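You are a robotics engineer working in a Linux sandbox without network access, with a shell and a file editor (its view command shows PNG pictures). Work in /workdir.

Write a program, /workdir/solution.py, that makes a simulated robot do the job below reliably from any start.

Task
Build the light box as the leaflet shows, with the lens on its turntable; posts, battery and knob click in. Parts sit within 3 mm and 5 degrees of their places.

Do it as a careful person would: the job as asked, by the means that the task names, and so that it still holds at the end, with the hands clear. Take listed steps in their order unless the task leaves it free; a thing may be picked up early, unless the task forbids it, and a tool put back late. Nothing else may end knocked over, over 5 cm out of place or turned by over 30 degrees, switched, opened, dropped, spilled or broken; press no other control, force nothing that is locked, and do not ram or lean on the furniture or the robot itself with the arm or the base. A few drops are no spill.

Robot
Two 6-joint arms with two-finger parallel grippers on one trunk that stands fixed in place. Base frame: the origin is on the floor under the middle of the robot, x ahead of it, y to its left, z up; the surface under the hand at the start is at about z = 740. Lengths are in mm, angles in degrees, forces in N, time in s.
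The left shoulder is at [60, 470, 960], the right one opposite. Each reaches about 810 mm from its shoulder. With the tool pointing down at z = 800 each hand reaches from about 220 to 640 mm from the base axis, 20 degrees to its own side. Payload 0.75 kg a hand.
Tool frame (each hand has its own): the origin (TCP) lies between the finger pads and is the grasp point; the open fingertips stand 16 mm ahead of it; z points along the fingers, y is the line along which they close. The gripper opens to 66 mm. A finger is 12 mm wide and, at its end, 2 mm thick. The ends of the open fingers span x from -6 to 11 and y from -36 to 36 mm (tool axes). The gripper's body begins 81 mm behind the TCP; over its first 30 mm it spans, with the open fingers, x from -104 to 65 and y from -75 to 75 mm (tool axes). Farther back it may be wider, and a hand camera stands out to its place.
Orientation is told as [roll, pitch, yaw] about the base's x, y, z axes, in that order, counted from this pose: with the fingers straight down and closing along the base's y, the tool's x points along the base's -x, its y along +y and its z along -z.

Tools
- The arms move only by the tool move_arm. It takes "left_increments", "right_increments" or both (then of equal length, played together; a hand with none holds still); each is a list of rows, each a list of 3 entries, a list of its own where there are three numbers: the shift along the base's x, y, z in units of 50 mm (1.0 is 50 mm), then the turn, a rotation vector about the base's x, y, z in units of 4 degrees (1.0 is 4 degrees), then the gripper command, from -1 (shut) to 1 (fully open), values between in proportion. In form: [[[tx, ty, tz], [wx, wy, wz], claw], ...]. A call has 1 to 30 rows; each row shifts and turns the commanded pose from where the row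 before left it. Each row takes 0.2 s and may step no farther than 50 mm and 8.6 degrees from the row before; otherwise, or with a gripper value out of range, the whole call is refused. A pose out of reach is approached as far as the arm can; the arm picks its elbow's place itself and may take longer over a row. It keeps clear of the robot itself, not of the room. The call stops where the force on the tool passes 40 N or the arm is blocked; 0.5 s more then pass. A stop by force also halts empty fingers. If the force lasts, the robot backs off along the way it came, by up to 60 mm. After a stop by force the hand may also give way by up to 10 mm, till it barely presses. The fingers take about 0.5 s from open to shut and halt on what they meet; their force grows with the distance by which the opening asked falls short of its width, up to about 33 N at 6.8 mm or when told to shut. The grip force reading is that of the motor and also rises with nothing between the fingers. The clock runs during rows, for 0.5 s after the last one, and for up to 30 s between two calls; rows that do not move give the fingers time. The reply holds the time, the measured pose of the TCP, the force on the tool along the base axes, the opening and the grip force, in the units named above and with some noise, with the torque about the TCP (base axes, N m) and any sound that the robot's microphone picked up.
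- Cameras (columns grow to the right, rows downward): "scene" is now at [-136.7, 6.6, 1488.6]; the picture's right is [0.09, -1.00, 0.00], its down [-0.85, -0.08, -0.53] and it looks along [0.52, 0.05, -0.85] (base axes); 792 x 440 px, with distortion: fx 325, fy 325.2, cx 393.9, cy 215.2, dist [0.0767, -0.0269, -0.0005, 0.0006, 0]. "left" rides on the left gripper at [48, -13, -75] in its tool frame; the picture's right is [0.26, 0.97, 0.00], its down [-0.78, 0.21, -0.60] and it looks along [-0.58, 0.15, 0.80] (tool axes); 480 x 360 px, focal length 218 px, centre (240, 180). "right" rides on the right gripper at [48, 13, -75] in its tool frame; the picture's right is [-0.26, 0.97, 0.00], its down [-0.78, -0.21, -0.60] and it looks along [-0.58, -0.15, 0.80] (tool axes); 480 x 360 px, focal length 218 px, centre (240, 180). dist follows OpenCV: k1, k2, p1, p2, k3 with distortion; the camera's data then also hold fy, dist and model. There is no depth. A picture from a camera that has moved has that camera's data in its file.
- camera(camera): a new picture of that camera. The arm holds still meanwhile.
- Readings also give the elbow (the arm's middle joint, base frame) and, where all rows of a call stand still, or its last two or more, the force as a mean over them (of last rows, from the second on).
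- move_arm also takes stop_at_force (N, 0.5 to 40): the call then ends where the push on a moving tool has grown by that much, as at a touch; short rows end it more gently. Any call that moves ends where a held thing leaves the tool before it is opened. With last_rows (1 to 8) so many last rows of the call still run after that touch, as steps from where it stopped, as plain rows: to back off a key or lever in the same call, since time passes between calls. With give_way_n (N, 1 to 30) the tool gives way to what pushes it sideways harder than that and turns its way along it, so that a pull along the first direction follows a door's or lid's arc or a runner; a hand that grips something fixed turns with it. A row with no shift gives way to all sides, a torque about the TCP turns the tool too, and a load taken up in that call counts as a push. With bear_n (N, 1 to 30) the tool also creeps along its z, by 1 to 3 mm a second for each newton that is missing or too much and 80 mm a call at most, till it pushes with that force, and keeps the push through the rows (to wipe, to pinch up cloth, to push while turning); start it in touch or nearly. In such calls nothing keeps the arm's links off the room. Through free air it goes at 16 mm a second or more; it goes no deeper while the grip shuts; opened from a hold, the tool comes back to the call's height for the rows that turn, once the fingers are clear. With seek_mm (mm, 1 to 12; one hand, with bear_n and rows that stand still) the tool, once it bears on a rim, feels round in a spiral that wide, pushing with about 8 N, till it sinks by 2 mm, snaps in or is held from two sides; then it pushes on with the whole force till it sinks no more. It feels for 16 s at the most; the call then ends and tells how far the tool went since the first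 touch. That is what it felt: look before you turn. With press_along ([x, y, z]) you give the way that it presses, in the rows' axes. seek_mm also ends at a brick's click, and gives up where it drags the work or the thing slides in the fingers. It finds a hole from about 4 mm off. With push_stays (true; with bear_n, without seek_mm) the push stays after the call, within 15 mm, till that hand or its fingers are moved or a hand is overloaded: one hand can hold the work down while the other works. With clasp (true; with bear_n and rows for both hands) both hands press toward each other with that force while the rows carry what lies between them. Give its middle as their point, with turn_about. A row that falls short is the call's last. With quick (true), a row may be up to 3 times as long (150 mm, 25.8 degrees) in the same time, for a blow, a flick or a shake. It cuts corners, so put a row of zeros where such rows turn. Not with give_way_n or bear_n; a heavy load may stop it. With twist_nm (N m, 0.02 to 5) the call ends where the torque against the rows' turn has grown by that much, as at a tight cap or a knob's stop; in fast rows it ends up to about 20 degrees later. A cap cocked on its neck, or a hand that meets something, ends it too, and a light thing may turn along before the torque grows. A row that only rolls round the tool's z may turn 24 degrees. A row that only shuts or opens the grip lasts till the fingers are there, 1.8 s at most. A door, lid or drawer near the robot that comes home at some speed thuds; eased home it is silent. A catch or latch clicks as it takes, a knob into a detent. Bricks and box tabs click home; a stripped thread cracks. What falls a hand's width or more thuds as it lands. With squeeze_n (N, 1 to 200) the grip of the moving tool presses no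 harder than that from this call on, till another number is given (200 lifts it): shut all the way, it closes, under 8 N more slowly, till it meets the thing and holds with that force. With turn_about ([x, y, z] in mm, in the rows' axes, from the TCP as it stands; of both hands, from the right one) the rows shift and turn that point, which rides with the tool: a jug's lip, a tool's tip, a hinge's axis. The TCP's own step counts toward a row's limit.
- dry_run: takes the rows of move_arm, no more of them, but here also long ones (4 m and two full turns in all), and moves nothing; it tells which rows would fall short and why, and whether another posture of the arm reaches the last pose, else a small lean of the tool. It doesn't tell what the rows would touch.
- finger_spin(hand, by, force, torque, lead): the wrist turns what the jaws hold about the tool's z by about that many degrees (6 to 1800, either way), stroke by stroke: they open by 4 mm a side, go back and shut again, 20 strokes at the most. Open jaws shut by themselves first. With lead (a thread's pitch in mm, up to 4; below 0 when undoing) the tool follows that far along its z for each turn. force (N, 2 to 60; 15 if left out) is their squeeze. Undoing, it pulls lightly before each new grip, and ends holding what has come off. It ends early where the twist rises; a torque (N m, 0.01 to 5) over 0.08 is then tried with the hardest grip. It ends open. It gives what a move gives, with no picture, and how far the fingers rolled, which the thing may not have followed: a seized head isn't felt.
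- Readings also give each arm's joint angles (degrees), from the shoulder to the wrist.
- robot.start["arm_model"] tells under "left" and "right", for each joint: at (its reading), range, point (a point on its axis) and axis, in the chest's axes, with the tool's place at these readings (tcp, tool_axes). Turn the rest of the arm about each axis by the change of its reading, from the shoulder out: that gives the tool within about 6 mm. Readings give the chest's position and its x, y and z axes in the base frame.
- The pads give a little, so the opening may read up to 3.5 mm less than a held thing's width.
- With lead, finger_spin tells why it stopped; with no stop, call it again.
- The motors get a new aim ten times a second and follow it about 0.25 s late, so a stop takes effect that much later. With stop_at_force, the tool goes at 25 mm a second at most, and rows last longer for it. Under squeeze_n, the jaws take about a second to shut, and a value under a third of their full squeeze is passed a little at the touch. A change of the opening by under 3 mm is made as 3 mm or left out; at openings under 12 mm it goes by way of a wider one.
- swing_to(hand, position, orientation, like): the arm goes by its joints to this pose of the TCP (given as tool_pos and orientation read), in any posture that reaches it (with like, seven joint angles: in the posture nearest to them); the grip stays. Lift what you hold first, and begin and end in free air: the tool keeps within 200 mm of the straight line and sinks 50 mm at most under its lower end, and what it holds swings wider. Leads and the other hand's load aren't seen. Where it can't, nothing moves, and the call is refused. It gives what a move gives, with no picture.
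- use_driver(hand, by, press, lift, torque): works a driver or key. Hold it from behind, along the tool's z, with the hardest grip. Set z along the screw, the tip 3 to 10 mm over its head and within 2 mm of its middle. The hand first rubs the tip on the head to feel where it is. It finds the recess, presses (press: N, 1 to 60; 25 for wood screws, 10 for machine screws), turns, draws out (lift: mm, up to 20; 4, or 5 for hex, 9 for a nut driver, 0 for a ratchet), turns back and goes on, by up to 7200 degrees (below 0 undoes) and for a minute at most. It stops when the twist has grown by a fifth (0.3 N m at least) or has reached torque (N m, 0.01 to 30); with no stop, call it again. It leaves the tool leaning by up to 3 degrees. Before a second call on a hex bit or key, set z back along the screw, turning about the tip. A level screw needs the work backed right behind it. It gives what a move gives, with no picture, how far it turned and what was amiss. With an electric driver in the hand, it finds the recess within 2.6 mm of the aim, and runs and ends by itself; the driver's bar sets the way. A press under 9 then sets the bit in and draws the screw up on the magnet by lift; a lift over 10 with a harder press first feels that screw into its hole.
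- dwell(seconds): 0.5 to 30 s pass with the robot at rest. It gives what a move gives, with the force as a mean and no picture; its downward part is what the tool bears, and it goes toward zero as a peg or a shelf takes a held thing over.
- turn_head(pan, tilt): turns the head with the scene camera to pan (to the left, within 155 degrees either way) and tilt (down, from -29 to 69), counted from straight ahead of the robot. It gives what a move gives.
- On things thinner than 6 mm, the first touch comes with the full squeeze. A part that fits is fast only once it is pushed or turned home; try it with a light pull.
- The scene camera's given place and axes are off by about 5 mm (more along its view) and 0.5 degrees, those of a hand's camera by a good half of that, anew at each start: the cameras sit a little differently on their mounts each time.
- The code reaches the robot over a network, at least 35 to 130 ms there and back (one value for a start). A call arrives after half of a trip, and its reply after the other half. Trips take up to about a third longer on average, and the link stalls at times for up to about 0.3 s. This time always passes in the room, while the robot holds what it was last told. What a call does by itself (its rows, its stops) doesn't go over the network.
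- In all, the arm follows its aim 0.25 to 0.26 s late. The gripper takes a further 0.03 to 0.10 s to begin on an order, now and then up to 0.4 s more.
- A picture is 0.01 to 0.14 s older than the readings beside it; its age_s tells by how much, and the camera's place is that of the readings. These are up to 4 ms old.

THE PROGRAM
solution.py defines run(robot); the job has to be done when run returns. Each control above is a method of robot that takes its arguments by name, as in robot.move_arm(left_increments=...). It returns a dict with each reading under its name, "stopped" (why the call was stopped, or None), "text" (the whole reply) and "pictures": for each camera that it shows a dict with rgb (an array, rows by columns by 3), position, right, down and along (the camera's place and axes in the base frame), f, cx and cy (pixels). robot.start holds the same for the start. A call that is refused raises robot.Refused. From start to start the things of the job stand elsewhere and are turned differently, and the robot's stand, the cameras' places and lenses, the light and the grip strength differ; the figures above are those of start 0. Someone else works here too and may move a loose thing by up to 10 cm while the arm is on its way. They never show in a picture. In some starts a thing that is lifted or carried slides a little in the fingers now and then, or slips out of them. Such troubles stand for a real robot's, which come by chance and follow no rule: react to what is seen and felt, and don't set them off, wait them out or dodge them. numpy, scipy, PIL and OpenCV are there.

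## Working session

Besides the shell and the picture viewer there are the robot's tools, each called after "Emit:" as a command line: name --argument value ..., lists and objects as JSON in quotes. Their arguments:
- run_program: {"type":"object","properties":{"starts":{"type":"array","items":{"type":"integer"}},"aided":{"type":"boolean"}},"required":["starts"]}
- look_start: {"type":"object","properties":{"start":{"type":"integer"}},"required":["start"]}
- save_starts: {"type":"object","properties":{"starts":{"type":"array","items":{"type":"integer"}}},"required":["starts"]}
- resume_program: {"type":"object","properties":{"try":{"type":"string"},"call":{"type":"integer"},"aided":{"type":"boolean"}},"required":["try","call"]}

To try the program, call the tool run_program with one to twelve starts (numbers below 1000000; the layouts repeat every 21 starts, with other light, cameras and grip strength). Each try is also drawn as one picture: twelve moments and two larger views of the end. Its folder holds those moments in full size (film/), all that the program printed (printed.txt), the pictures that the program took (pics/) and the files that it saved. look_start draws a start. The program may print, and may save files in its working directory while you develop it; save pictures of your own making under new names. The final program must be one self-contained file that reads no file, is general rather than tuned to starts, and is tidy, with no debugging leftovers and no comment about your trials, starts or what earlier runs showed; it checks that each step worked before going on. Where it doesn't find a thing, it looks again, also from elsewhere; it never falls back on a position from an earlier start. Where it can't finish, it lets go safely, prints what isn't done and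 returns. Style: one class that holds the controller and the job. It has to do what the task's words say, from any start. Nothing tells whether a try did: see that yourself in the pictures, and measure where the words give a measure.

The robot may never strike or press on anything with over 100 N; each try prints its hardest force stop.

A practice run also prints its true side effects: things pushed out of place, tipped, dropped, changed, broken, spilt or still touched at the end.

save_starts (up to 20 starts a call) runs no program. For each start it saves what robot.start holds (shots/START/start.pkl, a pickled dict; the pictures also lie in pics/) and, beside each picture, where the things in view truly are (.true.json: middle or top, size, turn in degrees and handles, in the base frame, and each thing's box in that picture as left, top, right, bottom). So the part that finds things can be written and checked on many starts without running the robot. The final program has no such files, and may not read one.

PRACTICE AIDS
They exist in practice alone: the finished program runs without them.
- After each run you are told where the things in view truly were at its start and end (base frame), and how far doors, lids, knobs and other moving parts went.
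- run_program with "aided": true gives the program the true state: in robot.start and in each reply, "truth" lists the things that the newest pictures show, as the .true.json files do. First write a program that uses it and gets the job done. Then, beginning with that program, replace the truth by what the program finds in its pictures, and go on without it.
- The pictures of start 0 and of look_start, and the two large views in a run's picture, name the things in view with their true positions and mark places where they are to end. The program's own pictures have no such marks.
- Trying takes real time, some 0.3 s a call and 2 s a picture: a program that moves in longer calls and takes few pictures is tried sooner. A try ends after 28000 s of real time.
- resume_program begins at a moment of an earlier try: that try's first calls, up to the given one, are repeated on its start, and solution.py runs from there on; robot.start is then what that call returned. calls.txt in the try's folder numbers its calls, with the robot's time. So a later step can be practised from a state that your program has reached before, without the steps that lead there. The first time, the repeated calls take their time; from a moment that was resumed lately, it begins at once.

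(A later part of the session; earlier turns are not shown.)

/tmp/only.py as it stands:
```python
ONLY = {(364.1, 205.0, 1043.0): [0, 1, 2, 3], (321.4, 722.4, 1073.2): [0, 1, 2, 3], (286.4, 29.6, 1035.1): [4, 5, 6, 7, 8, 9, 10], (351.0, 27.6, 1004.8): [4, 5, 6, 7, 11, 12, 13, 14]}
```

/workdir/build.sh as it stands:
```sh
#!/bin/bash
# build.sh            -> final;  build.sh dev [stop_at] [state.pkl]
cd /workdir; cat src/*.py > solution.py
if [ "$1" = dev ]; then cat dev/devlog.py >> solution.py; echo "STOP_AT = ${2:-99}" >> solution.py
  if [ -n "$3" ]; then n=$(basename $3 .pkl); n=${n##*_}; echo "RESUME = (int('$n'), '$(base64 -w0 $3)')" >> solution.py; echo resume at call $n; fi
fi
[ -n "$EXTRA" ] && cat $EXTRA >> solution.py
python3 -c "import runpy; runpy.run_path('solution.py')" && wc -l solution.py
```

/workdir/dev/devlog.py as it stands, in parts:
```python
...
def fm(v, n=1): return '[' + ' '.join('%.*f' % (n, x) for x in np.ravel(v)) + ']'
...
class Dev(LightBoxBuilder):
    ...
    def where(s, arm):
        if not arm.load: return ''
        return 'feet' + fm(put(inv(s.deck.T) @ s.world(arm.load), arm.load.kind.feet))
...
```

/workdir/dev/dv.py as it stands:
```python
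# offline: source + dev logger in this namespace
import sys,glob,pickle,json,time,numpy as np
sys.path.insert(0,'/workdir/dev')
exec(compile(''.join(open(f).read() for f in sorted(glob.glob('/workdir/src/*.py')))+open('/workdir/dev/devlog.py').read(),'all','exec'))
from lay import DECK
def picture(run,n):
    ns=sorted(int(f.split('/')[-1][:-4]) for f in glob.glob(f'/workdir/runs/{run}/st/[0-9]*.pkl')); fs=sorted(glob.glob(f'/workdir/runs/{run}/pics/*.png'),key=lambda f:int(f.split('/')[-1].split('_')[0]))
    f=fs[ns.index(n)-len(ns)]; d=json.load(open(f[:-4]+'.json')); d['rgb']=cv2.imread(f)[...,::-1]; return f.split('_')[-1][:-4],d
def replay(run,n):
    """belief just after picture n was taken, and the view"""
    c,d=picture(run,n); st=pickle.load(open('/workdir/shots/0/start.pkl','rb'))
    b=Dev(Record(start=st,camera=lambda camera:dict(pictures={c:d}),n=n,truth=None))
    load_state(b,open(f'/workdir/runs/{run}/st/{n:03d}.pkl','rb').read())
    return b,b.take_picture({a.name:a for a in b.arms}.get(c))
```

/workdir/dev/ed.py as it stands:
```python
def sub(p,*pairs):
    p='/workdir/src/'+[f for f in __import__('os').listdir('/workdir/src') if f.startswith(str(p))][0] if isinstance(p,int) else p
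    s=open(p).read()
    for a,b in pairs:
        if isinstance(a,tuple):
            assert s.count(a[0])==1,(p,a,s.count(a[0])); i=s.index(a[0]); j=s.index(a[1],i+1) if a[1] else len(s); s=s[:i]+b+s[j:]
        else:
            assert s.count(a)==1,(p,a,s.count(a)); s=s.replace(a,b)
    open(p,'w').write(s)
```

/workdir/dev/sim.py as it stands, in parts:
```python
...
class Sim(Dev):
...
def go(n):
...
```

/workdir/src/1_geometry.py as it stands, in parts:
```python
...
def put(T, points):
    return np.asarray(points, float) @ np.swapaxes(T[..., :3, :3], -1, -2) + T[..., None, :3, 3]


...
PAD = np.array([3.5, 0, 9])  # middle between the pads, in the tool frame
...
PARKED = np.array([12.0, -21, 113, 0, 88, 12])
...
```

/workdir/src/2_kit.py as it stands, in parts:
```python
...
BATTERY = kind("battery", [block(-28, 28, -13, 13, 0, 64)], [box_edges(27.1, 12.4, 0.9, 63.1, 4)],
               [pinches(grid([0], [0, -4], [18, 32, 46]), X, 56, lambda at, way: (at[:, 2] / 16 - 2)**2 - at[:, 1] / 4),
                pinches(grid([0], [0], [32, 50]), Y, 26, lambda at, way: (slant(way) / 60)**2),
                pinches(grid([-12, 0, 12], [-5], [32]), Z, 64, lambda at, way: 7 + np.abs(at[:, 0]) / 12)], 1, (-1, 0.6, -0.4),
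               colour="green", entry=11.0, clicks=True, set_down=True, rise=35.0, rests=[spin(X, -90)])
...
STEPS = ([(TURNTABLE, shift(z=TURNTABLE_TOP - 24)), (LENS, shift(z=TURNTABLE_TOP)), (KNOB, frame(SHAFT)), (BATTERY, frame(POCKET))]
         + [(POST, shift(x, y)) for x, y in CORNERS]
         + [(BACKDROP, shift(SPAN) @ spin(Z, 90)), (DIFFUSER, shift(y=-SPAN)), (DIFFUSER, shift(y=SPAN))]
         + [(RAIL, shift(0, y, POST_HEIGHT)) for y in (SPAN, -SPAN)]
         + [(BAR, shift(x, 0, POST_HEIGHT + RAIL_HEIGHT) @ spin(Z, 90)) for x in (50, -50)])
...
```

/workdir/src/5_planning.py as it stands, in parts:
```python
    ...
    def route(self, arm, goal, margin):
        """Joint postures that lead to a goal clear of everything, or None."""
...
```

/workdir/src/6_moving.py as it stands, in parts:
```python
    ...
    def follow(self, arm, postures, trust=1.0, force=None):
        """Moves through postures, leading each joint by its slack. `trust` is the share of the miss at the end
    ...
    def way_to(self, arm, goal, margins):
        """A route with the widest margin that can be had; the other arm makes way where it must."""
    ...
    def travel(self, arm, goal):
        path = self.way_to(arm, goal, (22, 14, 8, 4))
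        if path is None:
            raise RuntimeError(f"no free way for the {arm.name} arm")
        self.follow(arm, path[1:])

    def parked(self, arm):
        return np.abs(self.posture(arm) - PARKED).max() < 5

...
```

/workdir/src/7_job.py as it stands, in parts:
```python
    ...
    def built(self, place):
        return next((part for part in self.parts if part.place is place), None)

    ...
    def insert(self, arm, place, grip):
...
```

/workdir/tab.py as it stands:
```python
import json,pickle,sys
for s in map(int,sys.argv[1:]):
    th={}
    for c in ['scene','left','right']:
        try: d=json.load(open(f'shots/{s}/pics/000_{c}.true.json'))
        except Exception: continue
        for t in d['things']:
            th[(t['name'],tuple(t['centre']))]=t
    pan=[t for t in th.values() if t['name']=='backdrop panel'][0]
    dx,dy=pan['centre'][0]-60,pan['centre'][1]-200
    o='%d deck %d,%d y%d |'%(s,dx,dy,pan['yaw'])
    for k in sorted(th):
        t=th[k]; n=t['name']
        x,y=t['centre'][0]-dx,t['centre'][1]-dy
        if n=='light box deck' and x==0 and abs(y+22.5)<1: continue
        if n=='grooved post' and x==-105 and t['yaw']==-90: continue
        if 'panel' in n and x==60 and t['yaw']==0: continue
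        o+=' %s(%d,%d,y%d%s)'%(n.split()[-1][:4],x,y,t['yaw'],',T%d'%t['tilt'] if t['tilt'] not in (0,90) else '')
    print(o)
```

```bash
cd /workdir/dev && grep -n -A28 "===== 3" /tmp/sim6.txt | cut -c1-170 | head -50; grep -n -A200 "===== 3" /tmp/sim3.txt | grep -E ">|plan_b" | cut -c1-170 | head -24; cd ..; python3 tab.py 3 6 17 2>/dev/null || (cd dev; python3 tab.py 3 6 17)
```

```text
98:  79   194 ===== 3 battery deck [440.0 -115.0 768.0 0.0 0.0 0.0]
99-  79   194 > examine battery
100-  79   194  way right [50 50 58 -1 51 18] 3
101-  81   199  gap right 66.0 -> 66.0
102-  81   199 plan_board [378.0 -75.0] cpu5
103-  81   199 > draw_board [-62.0 40.0 0.0]
104-  81   199  way left PARK None
105-  81   199  ## TROUBLE no free way for the left arm
106-  81   199 Trouble: no free way for the left arm.
107-  81   199 > recover
108:  81   199 ===== 3 battery deck [440.0 -115.0 768.0 0.0 0.0 0.0]
109-  81   199 plan_board [378.0 -75.0] cpu6
110-  81   199 > draw_board [-62.0 40.0 0.0]
111-  81   199  way left PARK None
112-  81   199  ## TROUBLE no free way for the left arm
113-  81   199 Trouble: no free way for the left arm.
114-  81   199 > recover
115:  81   199 ===== 3 battery deck [440.0 -115.0 768.0 0.0 0.0 0.0]
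116-  81   199 plan_board [378.0 -75.0] cpu5
117-  81   199 > draw_board [-62.0 40.0 0.0]
118-  81   199  way left PARK None
119-  81   199  ## TROUBLE no free way for the left arm
120-  81   199 Trouble: no free way for the left arm.
121-  81   199 > recover
122:  81   199 ===== 3 battery deck [440.0 -115.0 768.0 0.0 0.0 0.0]
123-  81   199 plan_board [378.0 -75.0] cpu5
124-  81   199 > draw_board [-62.0 40.0 0.0]
125-  81   199  way left PARK 5
126-  83   208  way right [43 41 69 0 70 -2] 3
127-  85   212  slide right [442.5 -112.5 828.5] short [-0.0 -0.0 -0.0] F [-0 -0 0] gap 66.0 
128-  86   213  creep right err [-0.0 -0.0 -0.0] F [-0 -0 0] 
129-  87   215  slide right [442.5 -112.5 796.5] short [-0.0 0.0 -0.0] F [-0 -0 0] gap 66.0 
130-  88   216  gap right 0 -> 57.4
131-  89   218  shove [-62.0 40.0 0.0] gone [-62.8 40.5 0.0] F [-0 -0 0]
132-  91   220  gap right 66.0 -> 66.0
133-  92   222  slide right [379.6 -72.0 841.5] short [0.0 0.0 -0.0] F [-0 -0 0] gap 66.0 
134-  92   222 > take_stock
135-  92   222  way right PARK 3
136-  93   226 > examine battery
137-  93   226  way right [54 50 59 4 50 5] 2
138-  94   231 > pick  cost6.5 pad[-0 -0 18] way[0.00 0.99 0.13]
139-  94   231  way right PARK 2
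140-  95   236  way left [50 58 42 -6 85 -47] 3
141-  97   243  slide left [438.8 52.4 801.2] short [-0.0 -0.0 -0.0] F [-0 -0 1] gap 66.0 
142-  98   244  creep left err [0.0 0.0 -0.0] F [-0 -0 1] 
143-  99   245  slide left [439.4 56.5 769.5] short [-0.0 -0.0 0.0] F [-0 -0 1] gap 66.0 
144- 100   246  gap left 0 -> 55.4
145- 101   248  slide left [439.4 56.5 804.5] short [-0.0 0.0 0.0] F [-0 -0 1] gap 55.4 feet[59.5 118.3 28.0]
146- 101   248 > hand_over left  cost1.6 pad[0 0 50] way[-0.13 0.00 -0.99]
147- 101   248  way left [49 54 50 95 72 75] 3
99-  82   195 > examine battery
101-  84   202  gap right 66.0 -> 66.0
102-  84   202 plan_board [440.0 -115.0] cpu7
103-  84   202 > pick  cost30.3 pad[-0 -0 32] way[-0.00 0.92 0.38]
109-  91   218  gap right 0 -> 55.4
111-  92   220 > set_down right
115-  97   231  gap right 66.0 -> 66.0
117-  98   233 > pick  cost30.4 pad[-0 -0 32] way[0.00 1.00 0.00]
122- 103   240  gap right 0 -> 55.4
124- 104   242 > set_down right
128- 109   251  gap right 66.0 -> 66.0
130- 110   253 > pick  cost29.9 pad[0 0 32] way[0.00 1.00 0.00]
135- 115   259  gap right 0 -> 55.4
137- 116   261 > set_down right
141- 122   274  gap right 66.0 -> 66.0
143- 123   276 > pick  cost30.2 pad[0 -0 32] way[0.00 1.00 -0.00]
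148- 129   289  gap right 0 -> 55.4
150- 130   291 > set_down right
154- 135   300  gap right 66.0 -> 66.0
156- 136   302 > pick  cost5.8 pad[0 0 46] way[-0.00 0.71 -0.71]
161- 142   316  gap right 0 -> 55.4
163- 143   318 > insert right
172- 154   342  gap right 66.0 -> 66.0
176- 155   344 > pick  cost1.4 pad[0 0 105] way[0.00 0.50 -0.87]
3 deck 490,-115 y0 | knob(180,-112,y-121) batt(173,-39,y-6) bar(60,-365,y0) bar(100,-293,y-179) lens(-122,-330,y69) rail(60,-255,y-90) rail(60,-205,y-90) turn(-176,9,y-110,T15)
6 deck 490,-115 y0 | knob(184,35,y26) batt(64,150,y82) bar(60,-365,y0) bar(109,-319,y-3) lens(-132,-311,y2) rail(60,-255,y-90) rail(60,-205,y-90) turn(-166,-230,y-148,T26)
17 deck 440,-165 y0 | knob(104,153,y-97) batt(154,-111,y13) bar(-77,-394,y172) bar(60,-310,y0) lens(-105,-300,y-90) rail(60,-255,y-90) rail(60,-205,y-90) turn(-105,-215,y-90)
```

```bash
cd /workdir/dev && cat > /tmp/d1.py <<'EOF'
import sys; sys.path.insert(0,'/workdir/dev')
from sim import *
import sim, dv
orig=Sim.plan_pick
cnt=[0]
def pp(s,part,finals,direct_only=False):
    p=orig(s,part,finals,direct_only)
    if part.kind is BATTERY and not direct_only and s.built(STEPS[2][1]):
        sys.stdout.write('battery at %s top %s cost %s\n'%(fm(put(part.T,[BATTERY.middle])),fm(part.T[:3,2],2),p and p.cost))
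        for arm,f in zip(s.arms,finals):
            g=np.argsort(f)[:min(24,np.isfinite(f).sum())]
            if cnt[0]==0: sys.stdout.write(arm.name+' %d '%np.isfinite(f).sum()+' '.join('%.1f:%s%s w%d'%(f[k],fm(put(BATTERY.grips[k],[PAD]),0),fm(BATTERY.grips[k][:3,2],1),BATTERY.widths[k]) for k in g)+'\n')
        cnt[0]+=1
    return p
Sim.plan_pick=pp
dv.STOP_AT=4
go(3)
EOF
OMP_NUM_THREADS=1 python3 /tmp/d1.py
```

```text
battery at [173.0 -39.0 -7.0] top [0.99 -0.10 0.00] cost 30.43645740711029
left 0 
right 115 0.3:[0 0 50][-0.1 0.0 -1.0] w26 0.3:[0 0 50][0.0 0.0 -1.0] w26 0.4:[0 0 50][-0.3 0.0 -1.0] w26 0.4:[0 0 50][0.1 0.0 -1.0] w26 0.5:[0 0 50][-0.4 0.0 -0.9] w26 0.5:[0 0 50][0.3 0.0 -1.0] w26 0.5:[0 0 32][0.0 0.0 -1.0] w26 0.5:[0 0 32][-0.1 0.0 -1.0] w26 0.6:[0 0 32][-0.3 0.0 -1.0] w26 0.6:[0 0 32][0.1 0.0 -1.0] w26 0.7:[0 0 32][-0.4 0.0 -0.9] w26 0.7:[0 0 50][0.4 0.0 -0.9] w26 0.7:[0 0 32][0.3 0.0 -1.0] w26 1.0:[0 0 32][0.4 0.0 -0.9] w26 1.2:[0 0 50][0.4 0.0 -0.9] w26 1.2:[0 0 50][0.3 0.0 -1.0] w26 1.4:[0 0 32][0.3 0.0 -1.0] w26 1.5:[0 0 32][0.4 0.0 -0.9] w26 1.5:[0 0 50][0.5 0.0 -0.9] w26 1.5:[0 0 32][-0.5 0.0 -0.9] w26 1.5:[0 0 50][0.1 0.0 -1.0] w26 1.6:[0 0 46][0.0 -0.3 -1.0] w56 1.6:[0 0 46][0.0 -0.4 -0.9] w56 1.6:[0 0 50][0.7 0.0 -0.7] w26
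battery at [173.0 -39.0 -7.0] top [0.99 -0.10 0.00] cost 30.05117312943086
battery at [173.0 -39.0 -7.0] top [0.99 -0.10 0.00] cost 29.955311576398266
battery at [173.0 -39.0 -7.0] top [0.99 -0.10 0.00] cost 30.21380833112507
battery at [173.0 -39.0 -7.0] top [0.99 -0.10 0.00] cost 30.39308831917886
battery at [173.0 -39.0 -7.0] top [0.99 -0.10 0.00] cost 30.292029794001277
battery at [72.0 -36.0 11.5] top [-0.50 0.87 0.00] cost 30.363751863980937
battery at [72.0 -72.0 11.5] top [0.71 0.71 0.00] cost 29.902516679774216
battery at [-70.0 -320.0 -8.5] top [-0.50 -0.87 0.00] cost 30.15453926245263
```

```bash
cd /workdir/dev && cat > /tmp/e1.py <<'EOF'
import sys; sys.path.insert(0,'/workdir/dev')
from ed import sub
sub(5,("""        for taker, final in zip(self.arms, finals):
            good =""","""        from_above = (sort.rests[0] @ sort.grips)[:, 2, 2] < -0.25
        for taker, final in zip(self.arms, np.where(from_above, finals, np.inf)):
            good ="""))
sub(6,(("    def way_to(self, arm, goal, margins):","    def travel("),'''    def way_to(self, arm, goal, margins):
        """A route with the widest margin that can be had; the other arm makes way where it must."""
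        other = self.other(arm)
        for margin in margins:
            path = self.route(arm, goal, margin)
            if path is None and other.load is None and not self.parked(other):
                aside = self.route(other, PARKED, margin)
                if aside is not None:
                    self.follow(other, aside[1:])
                    path = self.route(arm, goal, margin)
            if path is not None:
                break
        return path

'''))
EOF
python3 /tmp/e1.py && cd .. && ./build.sh dev && cd dev && export OMP_NUM_THREADS=1 OPENBLAS_NUM_THREADS=1 && (python3 sim.py 0 1 3 4 6 > /tmp/a.txt & python3 sim.py 11 16 17 18 2 > /tmp/b.txt; wait; cat /tmp/a.txt /tmp/b.txt)
```

```text
2026 solution.py
0 t834 calls381 pics158 cpu18 |0 1r |1 0r |2 draw[-62,40 2r |3 14S 4r |4 draw[62,-40 1r |5 1l |6 1l |7 1l |8 4l |9 6Hr |10 1l |11 7r |12 2r |13 3r |14 2r  The light box is built.
1 t844 calls385 pics160 cpu17 |0 1l |1 1r |2 draw[-112,40 3l |3 7S 4r |4 draw[62,-40 1r |5 1l |6 1l |7 1l |8 4l |9 6Hr |10 1l |11 7r |12 2r |13 3r |14 2r push[50,-0  The light box is built.
3 t800 calls382 pics160 cpu15 |0 1r |1 0r |2 draw[-50,0 2r |3 8S 4r |4 1r |5 1r |6 1r |7 1l |8 7Hr |9 7Hr |10 2l |11 3r |12 2r |13 2r |14 2r push[50,-0  The light box is built.
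4 t861 calls386 pics160 cpu14 |0 1l |1 1r |2 draw[-112,0 2r |3 8S 4r |4 draw[62,0 1r |5 1l |6 1l |7 1l |8 3l |9 5l |10 0l |11 10Hl |12 2r |13 5r |14 2r push[50,0  The light box is built.
6 t813 calls382 pics160 cpu15 |0 1r |1 0r |2 draw[-50,0 4r |3 8S 4r |4 1r |5 1r |6 1r |7 1l |8 7Hr |9 7Hr |10 2l |11 3r |12 2r |13 2r |14 2r push[50,-0  The light box is built.
11 t815 calls374 pics157 cpu16 |0 1r |1 0r |2 draw[-50,0 3r |3 8S 4r |4 1r |5 1r |6 1l |7 1l |8 5l |9 7Hr |10 1l |11 4r |12 2r |13 3r |14 2r push[50,-0  The light box is built.
16 t834 calls377 pics157 cpu16 |0 1r |1 1r |2 draw[-100,0 6l |3 8S 4r |4 1r |5 1l |6 1l |7 1l |8 4l |9 6Hr |10 1l |11 7r |12 2r |13 3r |14 2r push[100,-0  The light box is built.
17 t748 calls351 pics150 cpu17 |0 0r |1 0r |2 4r |3 7S 4r |4 1r |5 1r |6 1r |7 1l |8 3r |9 7Hr |10 4l |11 2r |12 2r |13 2r |14 2r  The light box is built.
18 t830 calls380 pics158 cpu17 |0 1r |1 0r |2 draw[-62,0 3r |3 10S 4r |4 draw[62,-0 1r |5 1l |6 1l |7 1l |8 4l |9 6Hr |10 1l |11 7r |12 2r |13 3r |14 2r  The light box is built.
2 t853 calls387 pics160 cpu17 |0 1r |1 0r |2 draw[-112,0 4r |3 8S 4r |4 draw[62,0 1r |5 1r |6 1l |7 1l |8 5l |9 7Hr |10 1l |11 4r |12 2r |13 3r |14 2r push[50,0  The light box is built.
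```

```bash
cd /workdir && cat dev/only.py; ls runs; df -h . | tail -1
```

```text
# only.py start=steps ... -> /tmp/only.py
import sys,pickle
d={tuple(pickle.load(open(f'/workdir/shots/{a.split("=")[0]}/start.pkl','rb'))['left_tool_pos']):[int(c,16) for c in a.split('=')[1]] for a in sys.argv[1:]}
open('/tmp/only.py','w').write('ONLY = %r\n'%d)
002_start1
004_start0
005_start0
005_start2
005_start8
006_start0
006_start21
007_start0
008_start0
009_start0
009_start7
010_start0
010_start3
010_start7
011_start0
012_start0
013_start0
013_start12
013_start17
013_start7
/dev/vda        252G  2.2G   79G   3% /
```

```bash
cd /workdir && python3 dev/only.py 0=456789abcde 5=456789abcde 8=456789abcde 12=456789abcde 17=456789abcde 18=456789abcde 1=0123 3=0123 7=0123 9=0123 14=0123 20=0123 && echo "MINUTES = 55" >> /tmp/only.py && EXTRA=/tmp/only.py ./build.sh dev && tail -3 solution.py | cut -c1-200
```

```text
2028 solution.py
STOP_AT = 99
ONLY = {(364.1, 205.0, 1043.0): [4, 5, 6, 7, 8, 9, 10, 11, 12, 13, 14], (362.8, 206.5, 1013.5): [4, 5, 6, 7, 8, 9, 10, 11, 12, 13, 14], (346.2, 64.5, 997.2): [4, 5, 6, 7, 8, 9, 10, 11, 12, 13, 14], (2
MINUTES = 55
```

Emit:
run_program --starts '[0,5,8,12,17,18,1,3,7,9,14,20]' --aided true

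```text
start 0: the program ran to its end; ended at 713 s after 455 calls; force stops 0; side effects: lb back is still touched; picture: runs/014_start0/film.png
truly, at the start (base frame, mm): backdrop panel middle [500.0, 185.0, 819.0], turned 0.0 degrees; diffuser panel middle [500.0, 245.0, 819.0], turned 0.0 degrees; diffuser panel middle [500.0, 305.0, 819.0], turned 0.0 degrees; turntable middle [316.0, -245.0, 760.0], turned -123.0 degrees; red ringed lens middle [316.0, -373.0, 771.0], turned -4.0 degrees; top rail middle [500.0, -220.0, 759.0], turned -90.0 degrees; light bar middle [500.0, -325.0, 754.0], turned 0.0 degrees; top rail middle [500.0, -270.0, 759.0], turned -90.0 degrees; light bar middle [500.0, -380.0, 754.0], turned 0.0 degrees; grooved post middle [335.0, 150.0, 833.0], turned -90.0 degrees; grooved post middle [335.0, 210.0, 833.0], turned -90.0 degrees; grooved post middle [335.0, 270.0, 833.0], turned -90.0 degrees; grooved post middle [335.0, 330.0, 833.0], turned -90.0 degrees; lamp battery middle [602.0, 124.0, 761.0], turned 178.0 degrees; dimmer knob middle [592.0, -127.0, 757.0], turned 3.0 degrees; light box deck middle [440.0, -38.0, 764.0], turned -90.0 degrees
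truly, at the end (base frame, mm): backdrop panel middle [538.0, -10.0, 999.0], turned -91.0 degrees; diffuser panel middle [500.0, 245.0, 819.0], turned 0.0 degrees; diffuser panel middle [500.0, 305.0, 819.0], turned 0.0 degrees; turntable middle [316.0, -245.0, 760.0], turned -123.0 degrees; red ringed lens middle [316.0, -373.0, 771.0], turned -4.0 degrees; top rail middle [500.0, -220.0, 759.0], turned -90.0 degrees; light bar middle [500.0, -325.0, 754.0], turned 0.0 degrees; top rail middle [500.0, -270.0, 759.0], turned -90.0 degrees; light bar middle [500.0, -380.0, 754.0], turned 0.0 degrees; grooved post middle [535.0, -108.0, 838.0], turned -180.0 degrees; grooved post middle [534.0, 82.0, 838.0], turned -179.0 degrees; grooved post middle [345.0, -109.0, 838.0], turned 91.0 degrees; grooved post middle [344.0, 81.0, 838.0], turned -179.0 degrees; lamp battery middle [602.0, 124.0, 761.0], turned 179.0 degrees; dimmer knob middle [592.0, -127.0, 757.0], turned 3.0 degrees; light box deck middle [440.0, -36.0, 764.0], turned -90.0 degrees

start 5: the program ran to its end; ended at 663 s after 415 calls; force stops 0; side effects: lb side0 is still touched; lb post2 is still touched; picture: runs/014_start5/film.png
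truly, at the start (base frame, mm): backdrop panel middle [500.0, 235.0, 819.0], turned 0.0 degrees; diffuser panel middle [500.0, 295.0, 819.0], turned 0.0 degrees; diffuser panel middle [500.0, 355.0, 819.0], turned 0.0 degrees; turntable middle [297.0, -231.0, 760.0], turned 139.0 degrees; red ringed lens middle [315.0, -356.0, 771.0], turned -56.0 degrees; top rail middle [500.0, -170.0, 759.0], turned -90.0 degrees; light bar middle [500.0, -275.0, 754.0], turned 0.0 degrees; top rail middle [500.0, -220.0, 759.0], turned -90.0 degrees; light bar middle [518.0, -353.0, 754.0], turned 19.0 degrees; grooved post middle [335.0, 200.0, 833.0], turned -90.0 degrees; grooved post middle [335.0, 260.0, 833.0], turned -90.0 degrees; grooved post middle [335.0, 320.0, 833.0], turned -90.0 degrees; grooved post middle [335.0, 380.0, 833.0], turned -90.0 degrees; lamp battery middle [608.0, -83.0, 761.0], turned -110.0 degrees; dimmer knob middle [589.0, 19.0, 757.0], turned -51.0 degrees; light box deck middle [440.0, 13.0, 764.0], turned -90.0 degrees
truly, at the end (base frame, mm): backdrop panel middle [535.0, 33.0, 838.0], turned -89.0 degrees; diffuser panel middle [442.0, -62.0, 869.0], turned 0.0 degrees; diffuser panel middle [500.0, 355.0, 819.0], turned 0.0 degrees; turntable middle [297.0, -231.0, 760.0], turned 139.0 degrees; red ringed lens middle [315.0, -356.0, 771.0], turned -56.0 degrees; top rail middle [500.0, -170.0, 759.0], turned -90.0 degrees; light bar middle [500.0, -275.0, 754.0], turned 0.0 degrees; top rail middle [500.0, -220.0, 759.0], turned -90.0 degrees; light bar middle [518.0, -353.0, 754.0], turned 19.0 degrees; grooved post middle [536.0, -61.0, 838.0], turned -90.0 degrees; grooved post middle [534.0, 129.0, 838.0], turned -179.0 degrees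; grooved post middle [346.0, -63.0, 838.0], turned 180.0 degrees; grooved post middle [344.0, 126.0, 838.0], turned -179.0 degrees; lamp battery middle [609.0, -84.0, 761.0], turned -115.0 degrees; light box deck middle [441.0, 10.0, 764.0], turned -89.0 degrees; light box work board middle [460.0, 35.0, 759.0], turned -90.0 degrees

start 8: the program ran to its end; ended at 776 s after 385 calls; force stops 0; side effects: none; picture: runs/014_start8/film.png
truly, at the start (base frame, mm): backdrop panel middle [500.0, 85.0, 819.0], turned 0.0 degrees; diffuser panel middle [500.0, 145.0, 819.0], turned 0.0 degrees; diffuser panel middle [500.0, 205.0, 819.0], turned 0.0 degrees; turntable middle [302.0, -333.0, 760.0], turned -37.0 degrees; red ringed lens middle [344.0, -479.0, 771.0], turned 72.0 degrees; top rail middle [500.0, -320.0, 759.0], turned -90.0 degrees; light bar middle [500.0, -425.0, 754.0], turned 0.0 degrees; top rail middle [500.0, -370.0, 759.0], turned -90.0 degrees; light bar middle [512.0, -483.0, 754.0], turned -1.0 degrees; grooved post middle [335.0, 50.0, 833.0], turned -90.0 degrees; grooved post middle [335.0, 110.0, 833.0], turned -90.0 degrees; grooved post middle [335.0, 170.0, 833.0], turned -90.0 degrees; grooved post middle [335.0, 230.0, 833.0], turned -90.0 degrees; lamp battery middle [585.0, -155.0, 761.0], turned -106.0 degrees; dimmer knob middle [633.0, 109.0, 757.0], turned -116.0 degrees; light box work board middle [460.0, -115.0, 759.0], turned -90.0 degrees
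truly, at the end (base frame, mm): backdrop panel middle [500.0, 85.0, 819.0], turned 0.0 degrees; diffuser panel middle [500.0, 145.0, 819.0], turned 0.0 degrees; diffuser panel middle [500.0, 205.0, 819.0], turned 0.0 degrees; turntable middle [302.0, -333.0, 760.0], turned -37.0 degrees; red ringed lens middle [344.0, -479.0, 771.0], turned 72.0 degrees; top rail middle [500.0, -320.0, 759.0], turned -90.0 degrees; light bar middle [500.0, -425.0, 754.0], turned 0.0 degrees; top rail middle [500.0, -370.0, 759.0], turned -90.0 degrees; light bar middle [512.0, -483.0, 754.0], turned -1.0 degrees; grooved post middle [628.0, -205.0, 762.0], turned -1.0 degrees; grooved post middle [534.0, -210.0, 838.0], turned 179.0 degrees; grooved post middle [535.0, -20.0, 838.0], turned 179.0 degrees; grooved post middle [344.0, -210.0, 838.0], turned -90.0 degrees; lamp battery middle [585.0, -155.0, 761.0], turned -102.0 degrees; dimmer knob middle [633.0, 109.0, 757.0], turned -116.0 degrees; red plug middle [550.0, 400.0, 746.0], turned -90.0 degrees

start 12: the program ran to its end; ended at 702 s after 464 calls; force stops 0; side effects: lb back is still touched; picture: runs/014_start12/film.png
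truly, at the start (base frame, mm): backdrop panel middle [500.0, 85.0, 819.0], turned 0.0 degrees; diffuser panel middle [500.0, 145.0, 819.0], turned 0.0 degrees; diffuser panel middle [500.0, 205.0, 819.0], turned 0.0 degrees; turntable middle [289.0, -334.0, 760.0], turned -42.0 degrees; red ringed lens middle [332.0, -493.0, 771.0], turned -64.0 degrees; top rail middle [500.0, -320.0, 759.0], turned -90.0 degrees; light bar middle [500.0, -425.0, 754.0], turned 0.0 degrees; top rail middle [505.0, -536.0, 751.0], turned 96.0 degrees; light bar middle [500.0, -480.0, 754.0], turned 0.0 degrees; grooved post middle [335.0, 50.0, 833.0], turned -90.0 degrees; grooved post middle [335.0, 110.0, 833.0], turned -90.0 degrees; grooved post middle [335.0, 170.0, 833.0], turned -90.0 degrees; grooved post middle [335.0, 230.0, 833.0], turned -90.0 degrees; lamp battery middle [620.0, -145.0, 761.0], turned -108.0 degrees; dimmer knob middle [630.0, -249.0, 757.0], turned -101.0 degrees; light box deck middle [440.0, -138.0, 764.0], turned -90.0 degrees
truly, at the end (base frame, mm): backdrop panel middle [537.0, -125.0, 955.0], turned -90.0 degrees; diffuser panel middle [500.0, 145.0, 819.0], turned 0.0 degrees; diffuser panel middle [500.0, 205.0, 819.0], turned 0.0 degrees; turntable middle [289.0, -334.0, 760.0], turned -42.0 degrees; red ringed lens middle [332.0, -493.0, 771.0], turned -64.0 degrees; top rail middle [500.0, -320.0, 759.0], turned -90.0 degrees; light bar middle [500.0, -425.0, 754.0], turned 0.0 degrees; top rail middle [505.0, -536.0, 751.0], turned 96.0 degrees; light bar middle [500.0, -480.0, 754.0], turned 0.0 degrees; grooved post middle [535.0, -210.0, 838.0], turned 180.0 degrees; grooved post middle [535.0, -20.0, 838.0], turned 179.0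 degrees; grooved post middle [345.0, -210.0, 838.0], turned -90.0 degrees; grooved post middle [345.0, -20.0, 838.0], turned 179.0 degrees; lamp battery middle [620.0, -145.0, 761.0], turned -100.0 degrees; dimmer knob middle [630.0, -249.0, 757.0], turned -101.0 degrees; light box work board middle [460.0, -115.0, 759.0], turned -90.0 degrees

start 17: the program ran to its end; ended at 673 s after 441 calls; force stops 0; side effects: lb back is still touched; picture: runs/014_start17/film.png
truly, at the start (base frame, mm): backdrop panel middle [500.0, 35.0, 819.0], turned 0.0 degrees; diffuser panel middle [500.0, 95.0, 819.0], turned 0.0 degrees; diffuser panel middle [500.0, 155.0, 819.0], turned 0.0 degrees; turntable middle [335.0, -380.0, 760.0], turned -90.0 degrees; red ringed lens middle [335.0, -465.0, 771.0], turned -90.0 degrees; top rail middle [500.0, -370.0, 759.0], turned -90.0 degrees; light bar middle [500.0, -475.0, 754.0], turned 0.0 degrees; top rail middle [500.0, -420.0, 759.0], turned -90.0 degrees; light bar middle [363.0, -559.0, 754.0], turned 172.0 degrees; grooved post middle [335.0, 0.0, 833.0], turned -90.0 degrees; grooved post middle [335.0, 60.0, 833.0], turned -90.0 degrees; grooved post middle [335.0, 120.0, 833.0], turned -90.0 degrees; grooved post middle [335.0, 180.0, 833.0], turned -90.0 degrees; lamp battery middle [594.0, -276.0, 761.0], turned 13.0 degrees; dimmer knob middle [544.0, -12.0, 757.0], turned -97.0 degrees; light box deck middle [440.0, -188.0, 764.0], turned -90.0 degrees
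truly, at the end (base frame, mm): backdrop panel middle [538.0, -161.0, 1000.0], turned 88.0 degrees; diffuser panel middle [500.0, 95.0, 819.0], turned 0.0 degrees; diffuser panel middle [500.0, 155.0, 819.0], turned 0.0 degrees; turntable middle [335.0, -380.0, 760.0], turned -90.0 degrees; red ringed lens middle [335.0, -465.0, 771.0], turned -90.0 degrees; top rail middle [500.0, -370.0, 759.0], turned -90.0 degrees; light bar middle [500.0, -475.0, 754.0], turned 0.0 degrees; top rail middle [500.0, -420.0, 759.0], turned -90.0 degrees; light bar middle [363.0, -559.0, 754.0], turned 172.0 degrees; grooved post middle [536.0, -259.0, 838.0], turned 179.0 degrees; grooved post middle [536.0, -69.0, 838.0], turned -179.0 degrees; grooved post middle [346.0, -259.0, 838.0], turned 90.0 degrees; grooved post middle [346.0, -69.0, 838.0], turned 180.0 degrees; lamp battery middle [594.0, -276.0, 761.0], turned 11.0 degrees; dimmer knob middle [544.0, -12.0, 757.0], turned -97.0 degrees; light box deck middle [441.0, -187.0, 764.0], turned -90.0 degrees

start 18: the program ran to its end; ended at 694 s after 471 calls; force stops 0; side effects: lb back is still touched; lb post0 is still touched; picture: runs/014_start18/film.png
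truly, at the start (base frame, mm): backdrop panel middle [500.0, 185.0, 819.0], turned 0.0 degrees; diffuser panel middle [500.0, 245.0, 819.0], turned 0.0 degrees; diffuser panel middle [500.0, 305.0, 819.0], turned 0.0 degrees; turntable middle [287.0, -282.0, 760.0], turned -45.0 degrees; red ringed lens middle [331.0, -386.0, 771.0], turned 41.0 degrees; top rail middle [500.0, -220.0, 759.0], turned -90.0 degrees; light bar middle [500.0, -325.0, 754.0], turned 0.0 degrees; top rail middle [500.0, -270.0, 759.0], turned -90.0 degrees; light bar middle [551.0, -376.0, 754.0], turned -2.0 degrees; grooved post middle [335.0, 150.0, 833.0], turned -90.0 degrees; grooved post middle [335.0, 210.0, 833.0], turned -90.0 degrees; grooved post middle [335.0, 270.0, 833.0], turned -90.0 degrees; grooved post middle [335.0, 330.0, 833.0], turned -90.0 degrees; lamp battery middle [606.0, 125.0, 761.0], turned -107.0 degrees; dimmer knob middle [580.0, -21.0, 757.0], turned 165.0 degrees; light box deck middle [440.0, -38.0, 764.0], turned -90.0 degrees
truly, at the end (base frame, mm): backdrop panel middle [535.0, -14.0, 851.0], turned -90.0 degrees; diffuser panel middle [500.0, 245.0, 819.0], turned 0.0 degrees; diffuser panel middle [500.0, 305.0, 819.0], turned 0.0 degrees; turntable middle [287.0, -282.0, 760.0], turned -45.0 degrees; red ringed lens middle [331.0, -386.0, 771.0], turned 41.0 degrees; top rail middle [500.0, -220.0, 759.0], turned -90.0 degrees; light bar middle [500.0, -325.0, 754.0], turned 0.0 degrees; top rail middle [500.0, -270.0, 759.0], turned -90.0 degrees; light bar middle [551.0, -376.0, 754.0], turned -2.0 degrees; grooved post middle [534.0, -109.0, 838.0], turned 180.0 degrees; grooved post middle [535.0, 81.0, 838.0], turned -179.0 degrees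; grooved post middle [344.0, -109.0, 838.0], turned 90.0 degrees; grooved post middle [345.0, 81.0, 838.0], turned 180.0 degrees; lamp battery middle [606.0, 125.0, 761.0], turned -106.0 degrees; light box deck middle [439.0, -36.0, 764.0], turned -90.0 degrees; light box work board middle [460.0, -15.0, 759.0], turned -90.0 degrees

start 1: the program ran to its end; ended at 382 s after 204 calls; force stops 6, the hardest at 47 N; side effects: none; picture: runs/014_start1/film.png
truly, at the start (base frame, mm): backdrop panel middle [550.0, 185.0, 819.0], turned 0.0 degrees; diffuser panel middle [550.0, 245.0, 819.0], turned 0.0 degrees; diffuser panel middle [550.0, 305.0, 819.0], turned 0.0 degrees; turntable middle [313.0, -122.0, 756.0], turned -176.0 degrees; red ringed lens middle [355.0, -346.0, 771.0], turned -68.0 degrees; top rail middle [550.0, -220.0, 759.0], turned -90.0 degrees; light bar middle [550.0, -325.0, 754.0], turned 0.0 degrees; top rail middle [550.0, -270.0, 759.0], turned -90.0 degrees; light bar middle [529.0, -430.0, 752.0], turned 13.0 degrees; grooved post middle [385.0, 150.0, 833.0], turned -90.0 degrees; grooved post middle [385.0, 210.0, 833.0], turned -90.0 degrees; grooved post middle [385.0, 270.0, 833.0], turned -90.0 degrees; grooved post middle [385.0, 330.0, 833.0], turned -90.0 degrees; lamp battery middle [671.0, -165.0, 761.0], turned 55.0 degrees; dimmer knob middle [613.0, 149.0, 757.0], turned 41.0 degrees; light box deck middle [490.0, -38.0, 764.0], turned -90.0 degrees
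truly, at the end (base frame, mm): backdrop panel middle [551.0, 188.0, 819.0], turned 0.0 degrees; diffuser panel middle [550.0, 245.0, 819.0], turned 0.0 degrees; diffuser panel middle [550.0, 305.0, 819.0], turned 0.0 degrees; turntable middle [393.0, 18.0, 782.0], turned 61.0 degrees; red ringed lens middle [394.0, 18.0, 817.0], turned 34.0 degrees; top rail middle [550.0, -220.0, 759.0], turned -90.0 degrees; light bar middle [550.0, -325.0, 754.0], turned 0.0 degrees; top rail middle [550.0, -270.0, 759.0], turned -90.0 degrees; light bar middle [529.0, -430.0, 752.0], turned 13.0 degrees; grooved post middle [385.0, 150.0, 833.0], turned -91.0 degrees; grooved post middle [385.0, 210.0, 833.0], turned -90.0 degrees; grooved post middle [385.0, 270.0, 833.0], turned -90.0 degrees; grooved post middle [385.0, 330.0, 833.0], turned -90.0 degrees; lamp battery middle [671.0, -165.0, 761.0], turned 65.0 degrees; dimmer knob middle [613.0, 149.0, 757.0], turned 41.0 degrees; blue plug middle [600.0, 460.0, 746.0], turned -90.0 degrees

start 3: the program ran to its end; ended at 180 s after 79 calls; force stops 0; side effects: none; picture: runs/014_start3/film.png
truly, at the start (base frame, mm): backdrop panel middle [550.0, 85.0, 819.0], turned 0.0 degrees; diffuser panel middle [550.0, 145.0, 819.0], turned 0.0 degrees; diffuser panel middle [550.0, 205.0, 819.0], turned 0.0 degrees; turntable middle [314.0, -106.0, 756.0], turned -110.0 degrees; red ringed lens middle [368.0, -445.0, 771.0], turned 69.0 degrees; top rail middle [550.0, -320.0, 759.0], turned -90.0 degrees; light bar middle [590.0, -408.0, 754.0], turned -179.0 degrees; top rail middle [550.0, -370.0, 759.0], turned -90.0 degrees; light bar middle [550.0, -480.0, 754.0], turned 0.0 degrees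; grooved post middle [385.0, 50.0, 833.0], turned -90.0 degrees; grooved post middle [385.0, 110.0, 833.0], turned -90.0 degrees; grooved post middle [385.0, 170.0, 833.0], turned -90.0 degrees; grooved post middle [385.0, 230.0, 833.0], turned -90.0 degrees; lamp battery middle [663.0, -154.0, 761.0], turned -6.0 degrees; dimmer knob middle [670.0, -227.0, 757.0], turned -121.0 degrees; light box deck middle [490.0, -138.0, 764.0], turned -90.0 degrees
truly, at the end (base frame, mm): backdrop panel middle [550.0, 85.0, 819.0], turned 0.0 degrees; diffuser panel middle [550.0, 145.0, 819.0], turned 0.0 degrees; diffuser panel middle [550.0, 205.0, 819.0], turned 0.0 degrees; turntable middle [314.0, -106.0, 756.0], turned -110.0 degrees; red ringed lens middle [377.0, -445.0, 771.0], turned 69.0 degrees; top rail middle [550.0, -320.0, 759.0], turned -90.0 degrees; light bar middle [590.0, -408.0, 754.0], turned -179.0 degrees; top rail middle [550.0, -370.0, 759.0], turned -90.0 degrees; light bar middle [550.0, -480.0, 754.0], turned 0.0 degrees; grooved post middle [385.0, 50.0, 833.0], turned -90.0 degrees; grooved post middle [385.0, 110.0, 833.0], turned -90.0 degrees; grooved post middle [385.0, 170.0, 833.0], turned -90.0 degrees; grooved post middle [385.0, 230.0, 833.0], turned -90.0 degrees; lamp battery middle [663.0, -154.0, 761.0], turned -6.0 degrees; dimmer knob middle [670.0, -227.0, 757.0], turned -121.0 degrees; red plug middle [600.0, 400.0, 746.0], turned -90.0 degrees

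start 7: the program ran to its end; ended at 546 s after 261 calls; force stops 8, the hardest at 47 N; side effects: none; picture: runs/014_start7/film.png
truly, at the start (base frame, mm): backdrop panel middle [600.0, 185.0, 819.0], turned 0.0 degrees; diffuser panel middle [600.0, 245.0, 819.0], turned 0.0 degrees; diffuser panel middle [600.0, 305.0, 819.0], turned 0.0 degrees; turntable middle [403.0, -263.0, 760.0], turned 62.0 degrees; red ringed lens middle [410.0, -361.0, 771.0], turned 75.0 degrees; top rail middle [600.0, -220.0, 759.0], turned -90.0 degrees; light bar middle [600.0, -325.0, 754.0], turned 0.0 degrees; top rail middle [616.0, -270.0, 759.0], turned 99.0 degrees; light bar middle [600.0, -380.0, 754.0], turned 0.0 degrees; grooved post middle [435.0, 150.0, 833.0], turned -90.0 degrees; grooved post middle [435.0, 210.0, 833.0], turned -90.0 degrees; grooved post middle [435.0, 270.0, 833.0], turned -90.0 degrees; grooved post middle [435.0, 330.0, 833.0], turned -90.0 degrees; lamp battery middle [694.0, -159.0, 761.0], turned 137.0 degrees; dimmer knob middle [704.0, 151.0, 757.0], turned -156.0 degrees; light box deck middle [540.0, -37.0, 764.0], turned -90.0 degrees
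truly, at the end (base frame, mm): backdrop panel middle [600.0, 182.0, 819.0], turned 0.0 degrees; diffuser panel middle [600.0, 242.0, 819.0], turned 0.0 degrees; diffuser panel middle [604.0, 302.0, 819.0], turned 0.0 degrees; turntable middle [411.0, -37.0, 782.0], turned 116.0 degrees; red ringed lens middle [412.0, -35.0, 817.0], turned 143.0 degrees; top rail middle [600.0, -220.0, 759.0], turned -90.0 degrees; light bar middle [600.0, -325.0, 754.0], turned 0.0 degrees; top rail middle [616.0, -270.0, 759.0], turned 99.0 degrees; light bar middle [600.0, -380.0, 754.0], turned 0.0 degrees; grooved post middle [435.0, 150.0, 833.0], turned -90.0 degrees; grooved post middle [435.0, 210.0, 833.0], turned -90.0 degrees; grooved post middle [435.0, 270.0, 833.0], turned -89.0 degrees; grooved post middle [435.0, 330.0, 833.0], turned -90.0 degrees; lamp battery middle [694.0, -160.0, 761.0], turned 145.0 degrees; dimmer knob middle [704.0, 151.0, 757.0], turned -156.0 degrees

start 9: the program ran to its end; ended at 464 s after 272 calls; force stops 1, the hardest at 40 N; side effects: none; picture: runs/014_start9/film.png
truly, at the start (base frame, mm): backdrop panel middle [550.0, 135.0, 819.0], turned 0.0 degrees; diffuser panel middle [550.0, 195.0, 819.0], turned 0.0 degrees; diffuser panel middle [550.0, 255.0, 819.0], turned 0.0 degrees; turntable middle [313.0, -208.0, 756.0], turned -89.0 degrees; red ringed lens middle [385.0, -350.0, 771.0], turned 0.0 degrees; top rail middle [550.0, -270.0, 759.0], turned -90.0 degrees; light bar middle [550.0, -375.0, 754.0], turned 0.0 degrees; top rail middle [550.0, -320.0, 759.0], turned -90.0 degrees; light bar middle [486.0, -480.0, 754.0], turned -33.0 degrees; grooved post middle [385.0, 100.0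, 833.0], turned -90.0 degrees; grooved post middle [385.0, 160.0, 833.0], turned -90.0 degrees; grooved post middle [385.0, 220.0, 833.0], turned -90.0 degrees; grooved post middle [385.0, 280.0, 833.0], turned -90.0 degrees; lamp battery middle [567.0, 90.0, 761.0], turned 178.0 degrees; dimmer knob middle [669.0, 191.0, 757.0], turned 117.0 degrees; light box deck middle [490.0, -88.0, 764.0], turned -90.0 degrees
truly, at the end (base frame, mm): backdrop panel middle [550.0, 135.0, 819.0], turned 0.0 degrees; diffuser panel middle [550.0, 195.0, 819.0], turned 0.0 degrees; diffuser panel middle [550.0, 255.0, 819.0], turned 0.0 degrees; turntable middle [474.0, -53.0, 782.0], turned 86.0 degrees; red ringed lens middle [474.0, -53.0, 817.0], turned -19.0 degrees; top rail middle [550.0, -270.0, 759.0], turned -90.0 degrees; light bar middle [550.0, -375.0, 754.0], turned 0.0 degrees; top rail middle [550.0, -320.0, 759.0], turned -90.0 degrees; light bar middle [486.0, -480.0, 754.0], turned -33.0 degrees; grooved post middle [385.0, 100.0, 833.0], turned -90.0 degrees; grooved post middle [385.0, 160.0, 833.0], turned -90.0 degrees; grooved post middle [385.0, 220.0, 833.0], turned -90.0 degrees; grooved post middle [385.0, 280.0, 833.0], turned -90.0 degrees; lamp battery middle [567.0, 90.0, 761.0], turned 177.0 degrees; dimmer knob middle [669.0, 191.0, 757.0], turned 117.0 degrees; blue plug middle [600.0, 410.0, 746.0], turned -90.0 degrees

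start 14: the program ran to its end; ended at 405 s after 156 calls; force stops 0; side effects: none; picture: runs/014_start14/film.png
truly, at the start (base frame, mm): backdrop panel middle [600.0, 185.0, 819.0], turned 0.0 degrees; diffuser panel middle [600.0, 245.0, 819.0], turned 0.0 degrees; diffuser panel middle [600.0, 305.0, 819.0], turned 0.0 degrees; turntable middle [364.0, -23.0, 756.0], turned 64.0 degrees; red ringed lens middle [435.0, -315.0, 771.0], turned -90.0 degrees; top rail middle [600.0, -220.0, 759.0], turned -90.0 degrees; light bar middle [600.0, -325.0, 754.0], turned 0.0 degrees; top rail middle [627.0, -278.0, 759.0], turned -84.0 degrees; light bar middle [600.0, -380.0, 754.0], turned 0.0 degrees; grooved post middle [435.0, 150.0, 833.0], turned -90.0 degrees; grooved post middle [435.0, 210.0, 833.0], turned -90.0 degrees; grooved post middle [435.0, 270.0, 833.0], turned -90.0 degrees; grooved post middle [435.0, 330.0, 833.0], turned -90.0 degrees; lamp battery middle [690.0, 90.0, 761.0], turned 173.0 degrees; dimmer knob middle [623.0, 122.0, 757.0], turned -112.0 degrees; light box deck middle [540.0, -38.0, 764.0], turned -90.0 degrees
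truly, at the end (base frame, mm): backdrop panel middle [600.0, 185.0, 819.0], turned 0.0 degrees; diffuser panel middle [600.0, 245.0, 819.0], turned 0.0 degrees; diffuser panel middle [600.0, 305.0, 819.0], turned 0.0 degrees; turntable middle [364.0, -23.0, 756.0], turned 64.0 degrees; red ringed lens middle [435.0, -315.0, 771.0], turned -90.0 degrees; top rail middle [600.0, -220.0, 759.0], turned -90.0 degrees; light bar middle [600.0, -325.0, 754.0], turned 0.0 degrees; top rail middle [627.0, -278.0, 759.0], turned -84.0 degrees; light bar middle [600.0, -380.0, 754.0], turned 0.0 degrees; grooved post middle [435.0, 150.0, 833.0], turned -90.0 degrees; grooved post middle [435.0, 210.0, 833.0], turned -90.0 degrees; grooved post middle [435.0, 270.0, 833.0], turned -90.0 degrees; grooved post middle [435.0, 330.0, 833.0], turned -90.0 degrees; lamp battery middle [690.0, 90.0, 761.0], turned 173.0 degrees; dimmer knob middle [623.0, 122.0, 757.0], turned -112.0 degrees

start 20: the program ran to its end; ended at 525 s after 342 calls; force stops 3, the hardest at 46 N; side effects: none; picture: runs/014_start20/film.png
truly, at the start (base frame, mm): backdrop panel middle [550.0, 35.0, 819.0], turned 0.0 degrees; diffuser panel middle [550.0, 95.0, 819.0], turned 0.0 degrees; diffuser panel middle [550.0, 155.0, 819.0], turned 0.0 degrees; turntable middle [320.0, -298.0, 757.0], turned 131.0 degrees; red ringed lens middle [395.0, -538.0, 771.0], turned -149.0 degrees; top rail middle [637.0, -284.0, 759.0], turned -180.0 degrees; light bar middle [550.0, -475.0, 754.0], turned 0.0 degrees; top rail middle [550.0, -420.0, 759.0], turned -90.0 degrees; light bar middle [550.0, -530.0, 754.0], turned 0.0 degrees; grooved post middle [385.0, 0.0,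 833.0], turned -90.0 degrees; grooved post middle [385.0, 60.0, 833.0], turned -90.0 degrees; grooved post middle [385.0, 120.0, 833.0], turned -90.0 degrees; grooved post middle [385.0, 180.0, 833.0], turned -90.0 degrees; lamp battery middle [628.0, -37.0, 761.0], turned -154.0 degrees; dimmer knob middle [701.0, -393.0, 753.0], turned 42.0 degrees; light box deck middle [490.0, -187.0, 764.0], turned -90.0 degrees
truly, at the end (base frame, mm): backdrop panel middle [550.0, 35.0, 819.0], turned 0.0 degrees; diffuser panel middle [550.0, 95.0, 819.0], turned 0.0 degrees; diffuser panel middle [550.0, 155.0, 819.0], turned 0.0 degrees; turntable middle [468.0, -168.0, 782.0], turned -119.0 degrees; red ringed lens middle [468.0, -168.0, 817.0], turned -106.0 degrees; top rail middle [637.0, -284.0, 759.0], turned -180.0 degrees; light bar middle [550.0, -475.0, 754.0], turned 0.0 degrees; top rail middle [550.0, -420.0, 759.0], turned -90.0 degrees; light bar middle [550.0, -530.0, 754.0], turned 0.0 degrees; grooved post middle [385.0, 0.0, 833.0], turned -90.0 degrees; grooved post middle [385.0, 60.0, 833.0], turned -90.0 degrees; grooved post middle [385.0, 120.0, 833.0], turned -90.0 degrees; grooved post middle [385.0, 180.0, 833.0], turned -90.0 degrees; lamp battery middle [507.0, -300.0, 788.0], turned -89.0 degrees; dimmer knob middle [701.0, -393.0, 753.0], turned 41.0 degrees; light box deck middle [468.0, -191.0, 764.0], turned -89.0 degrees
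```

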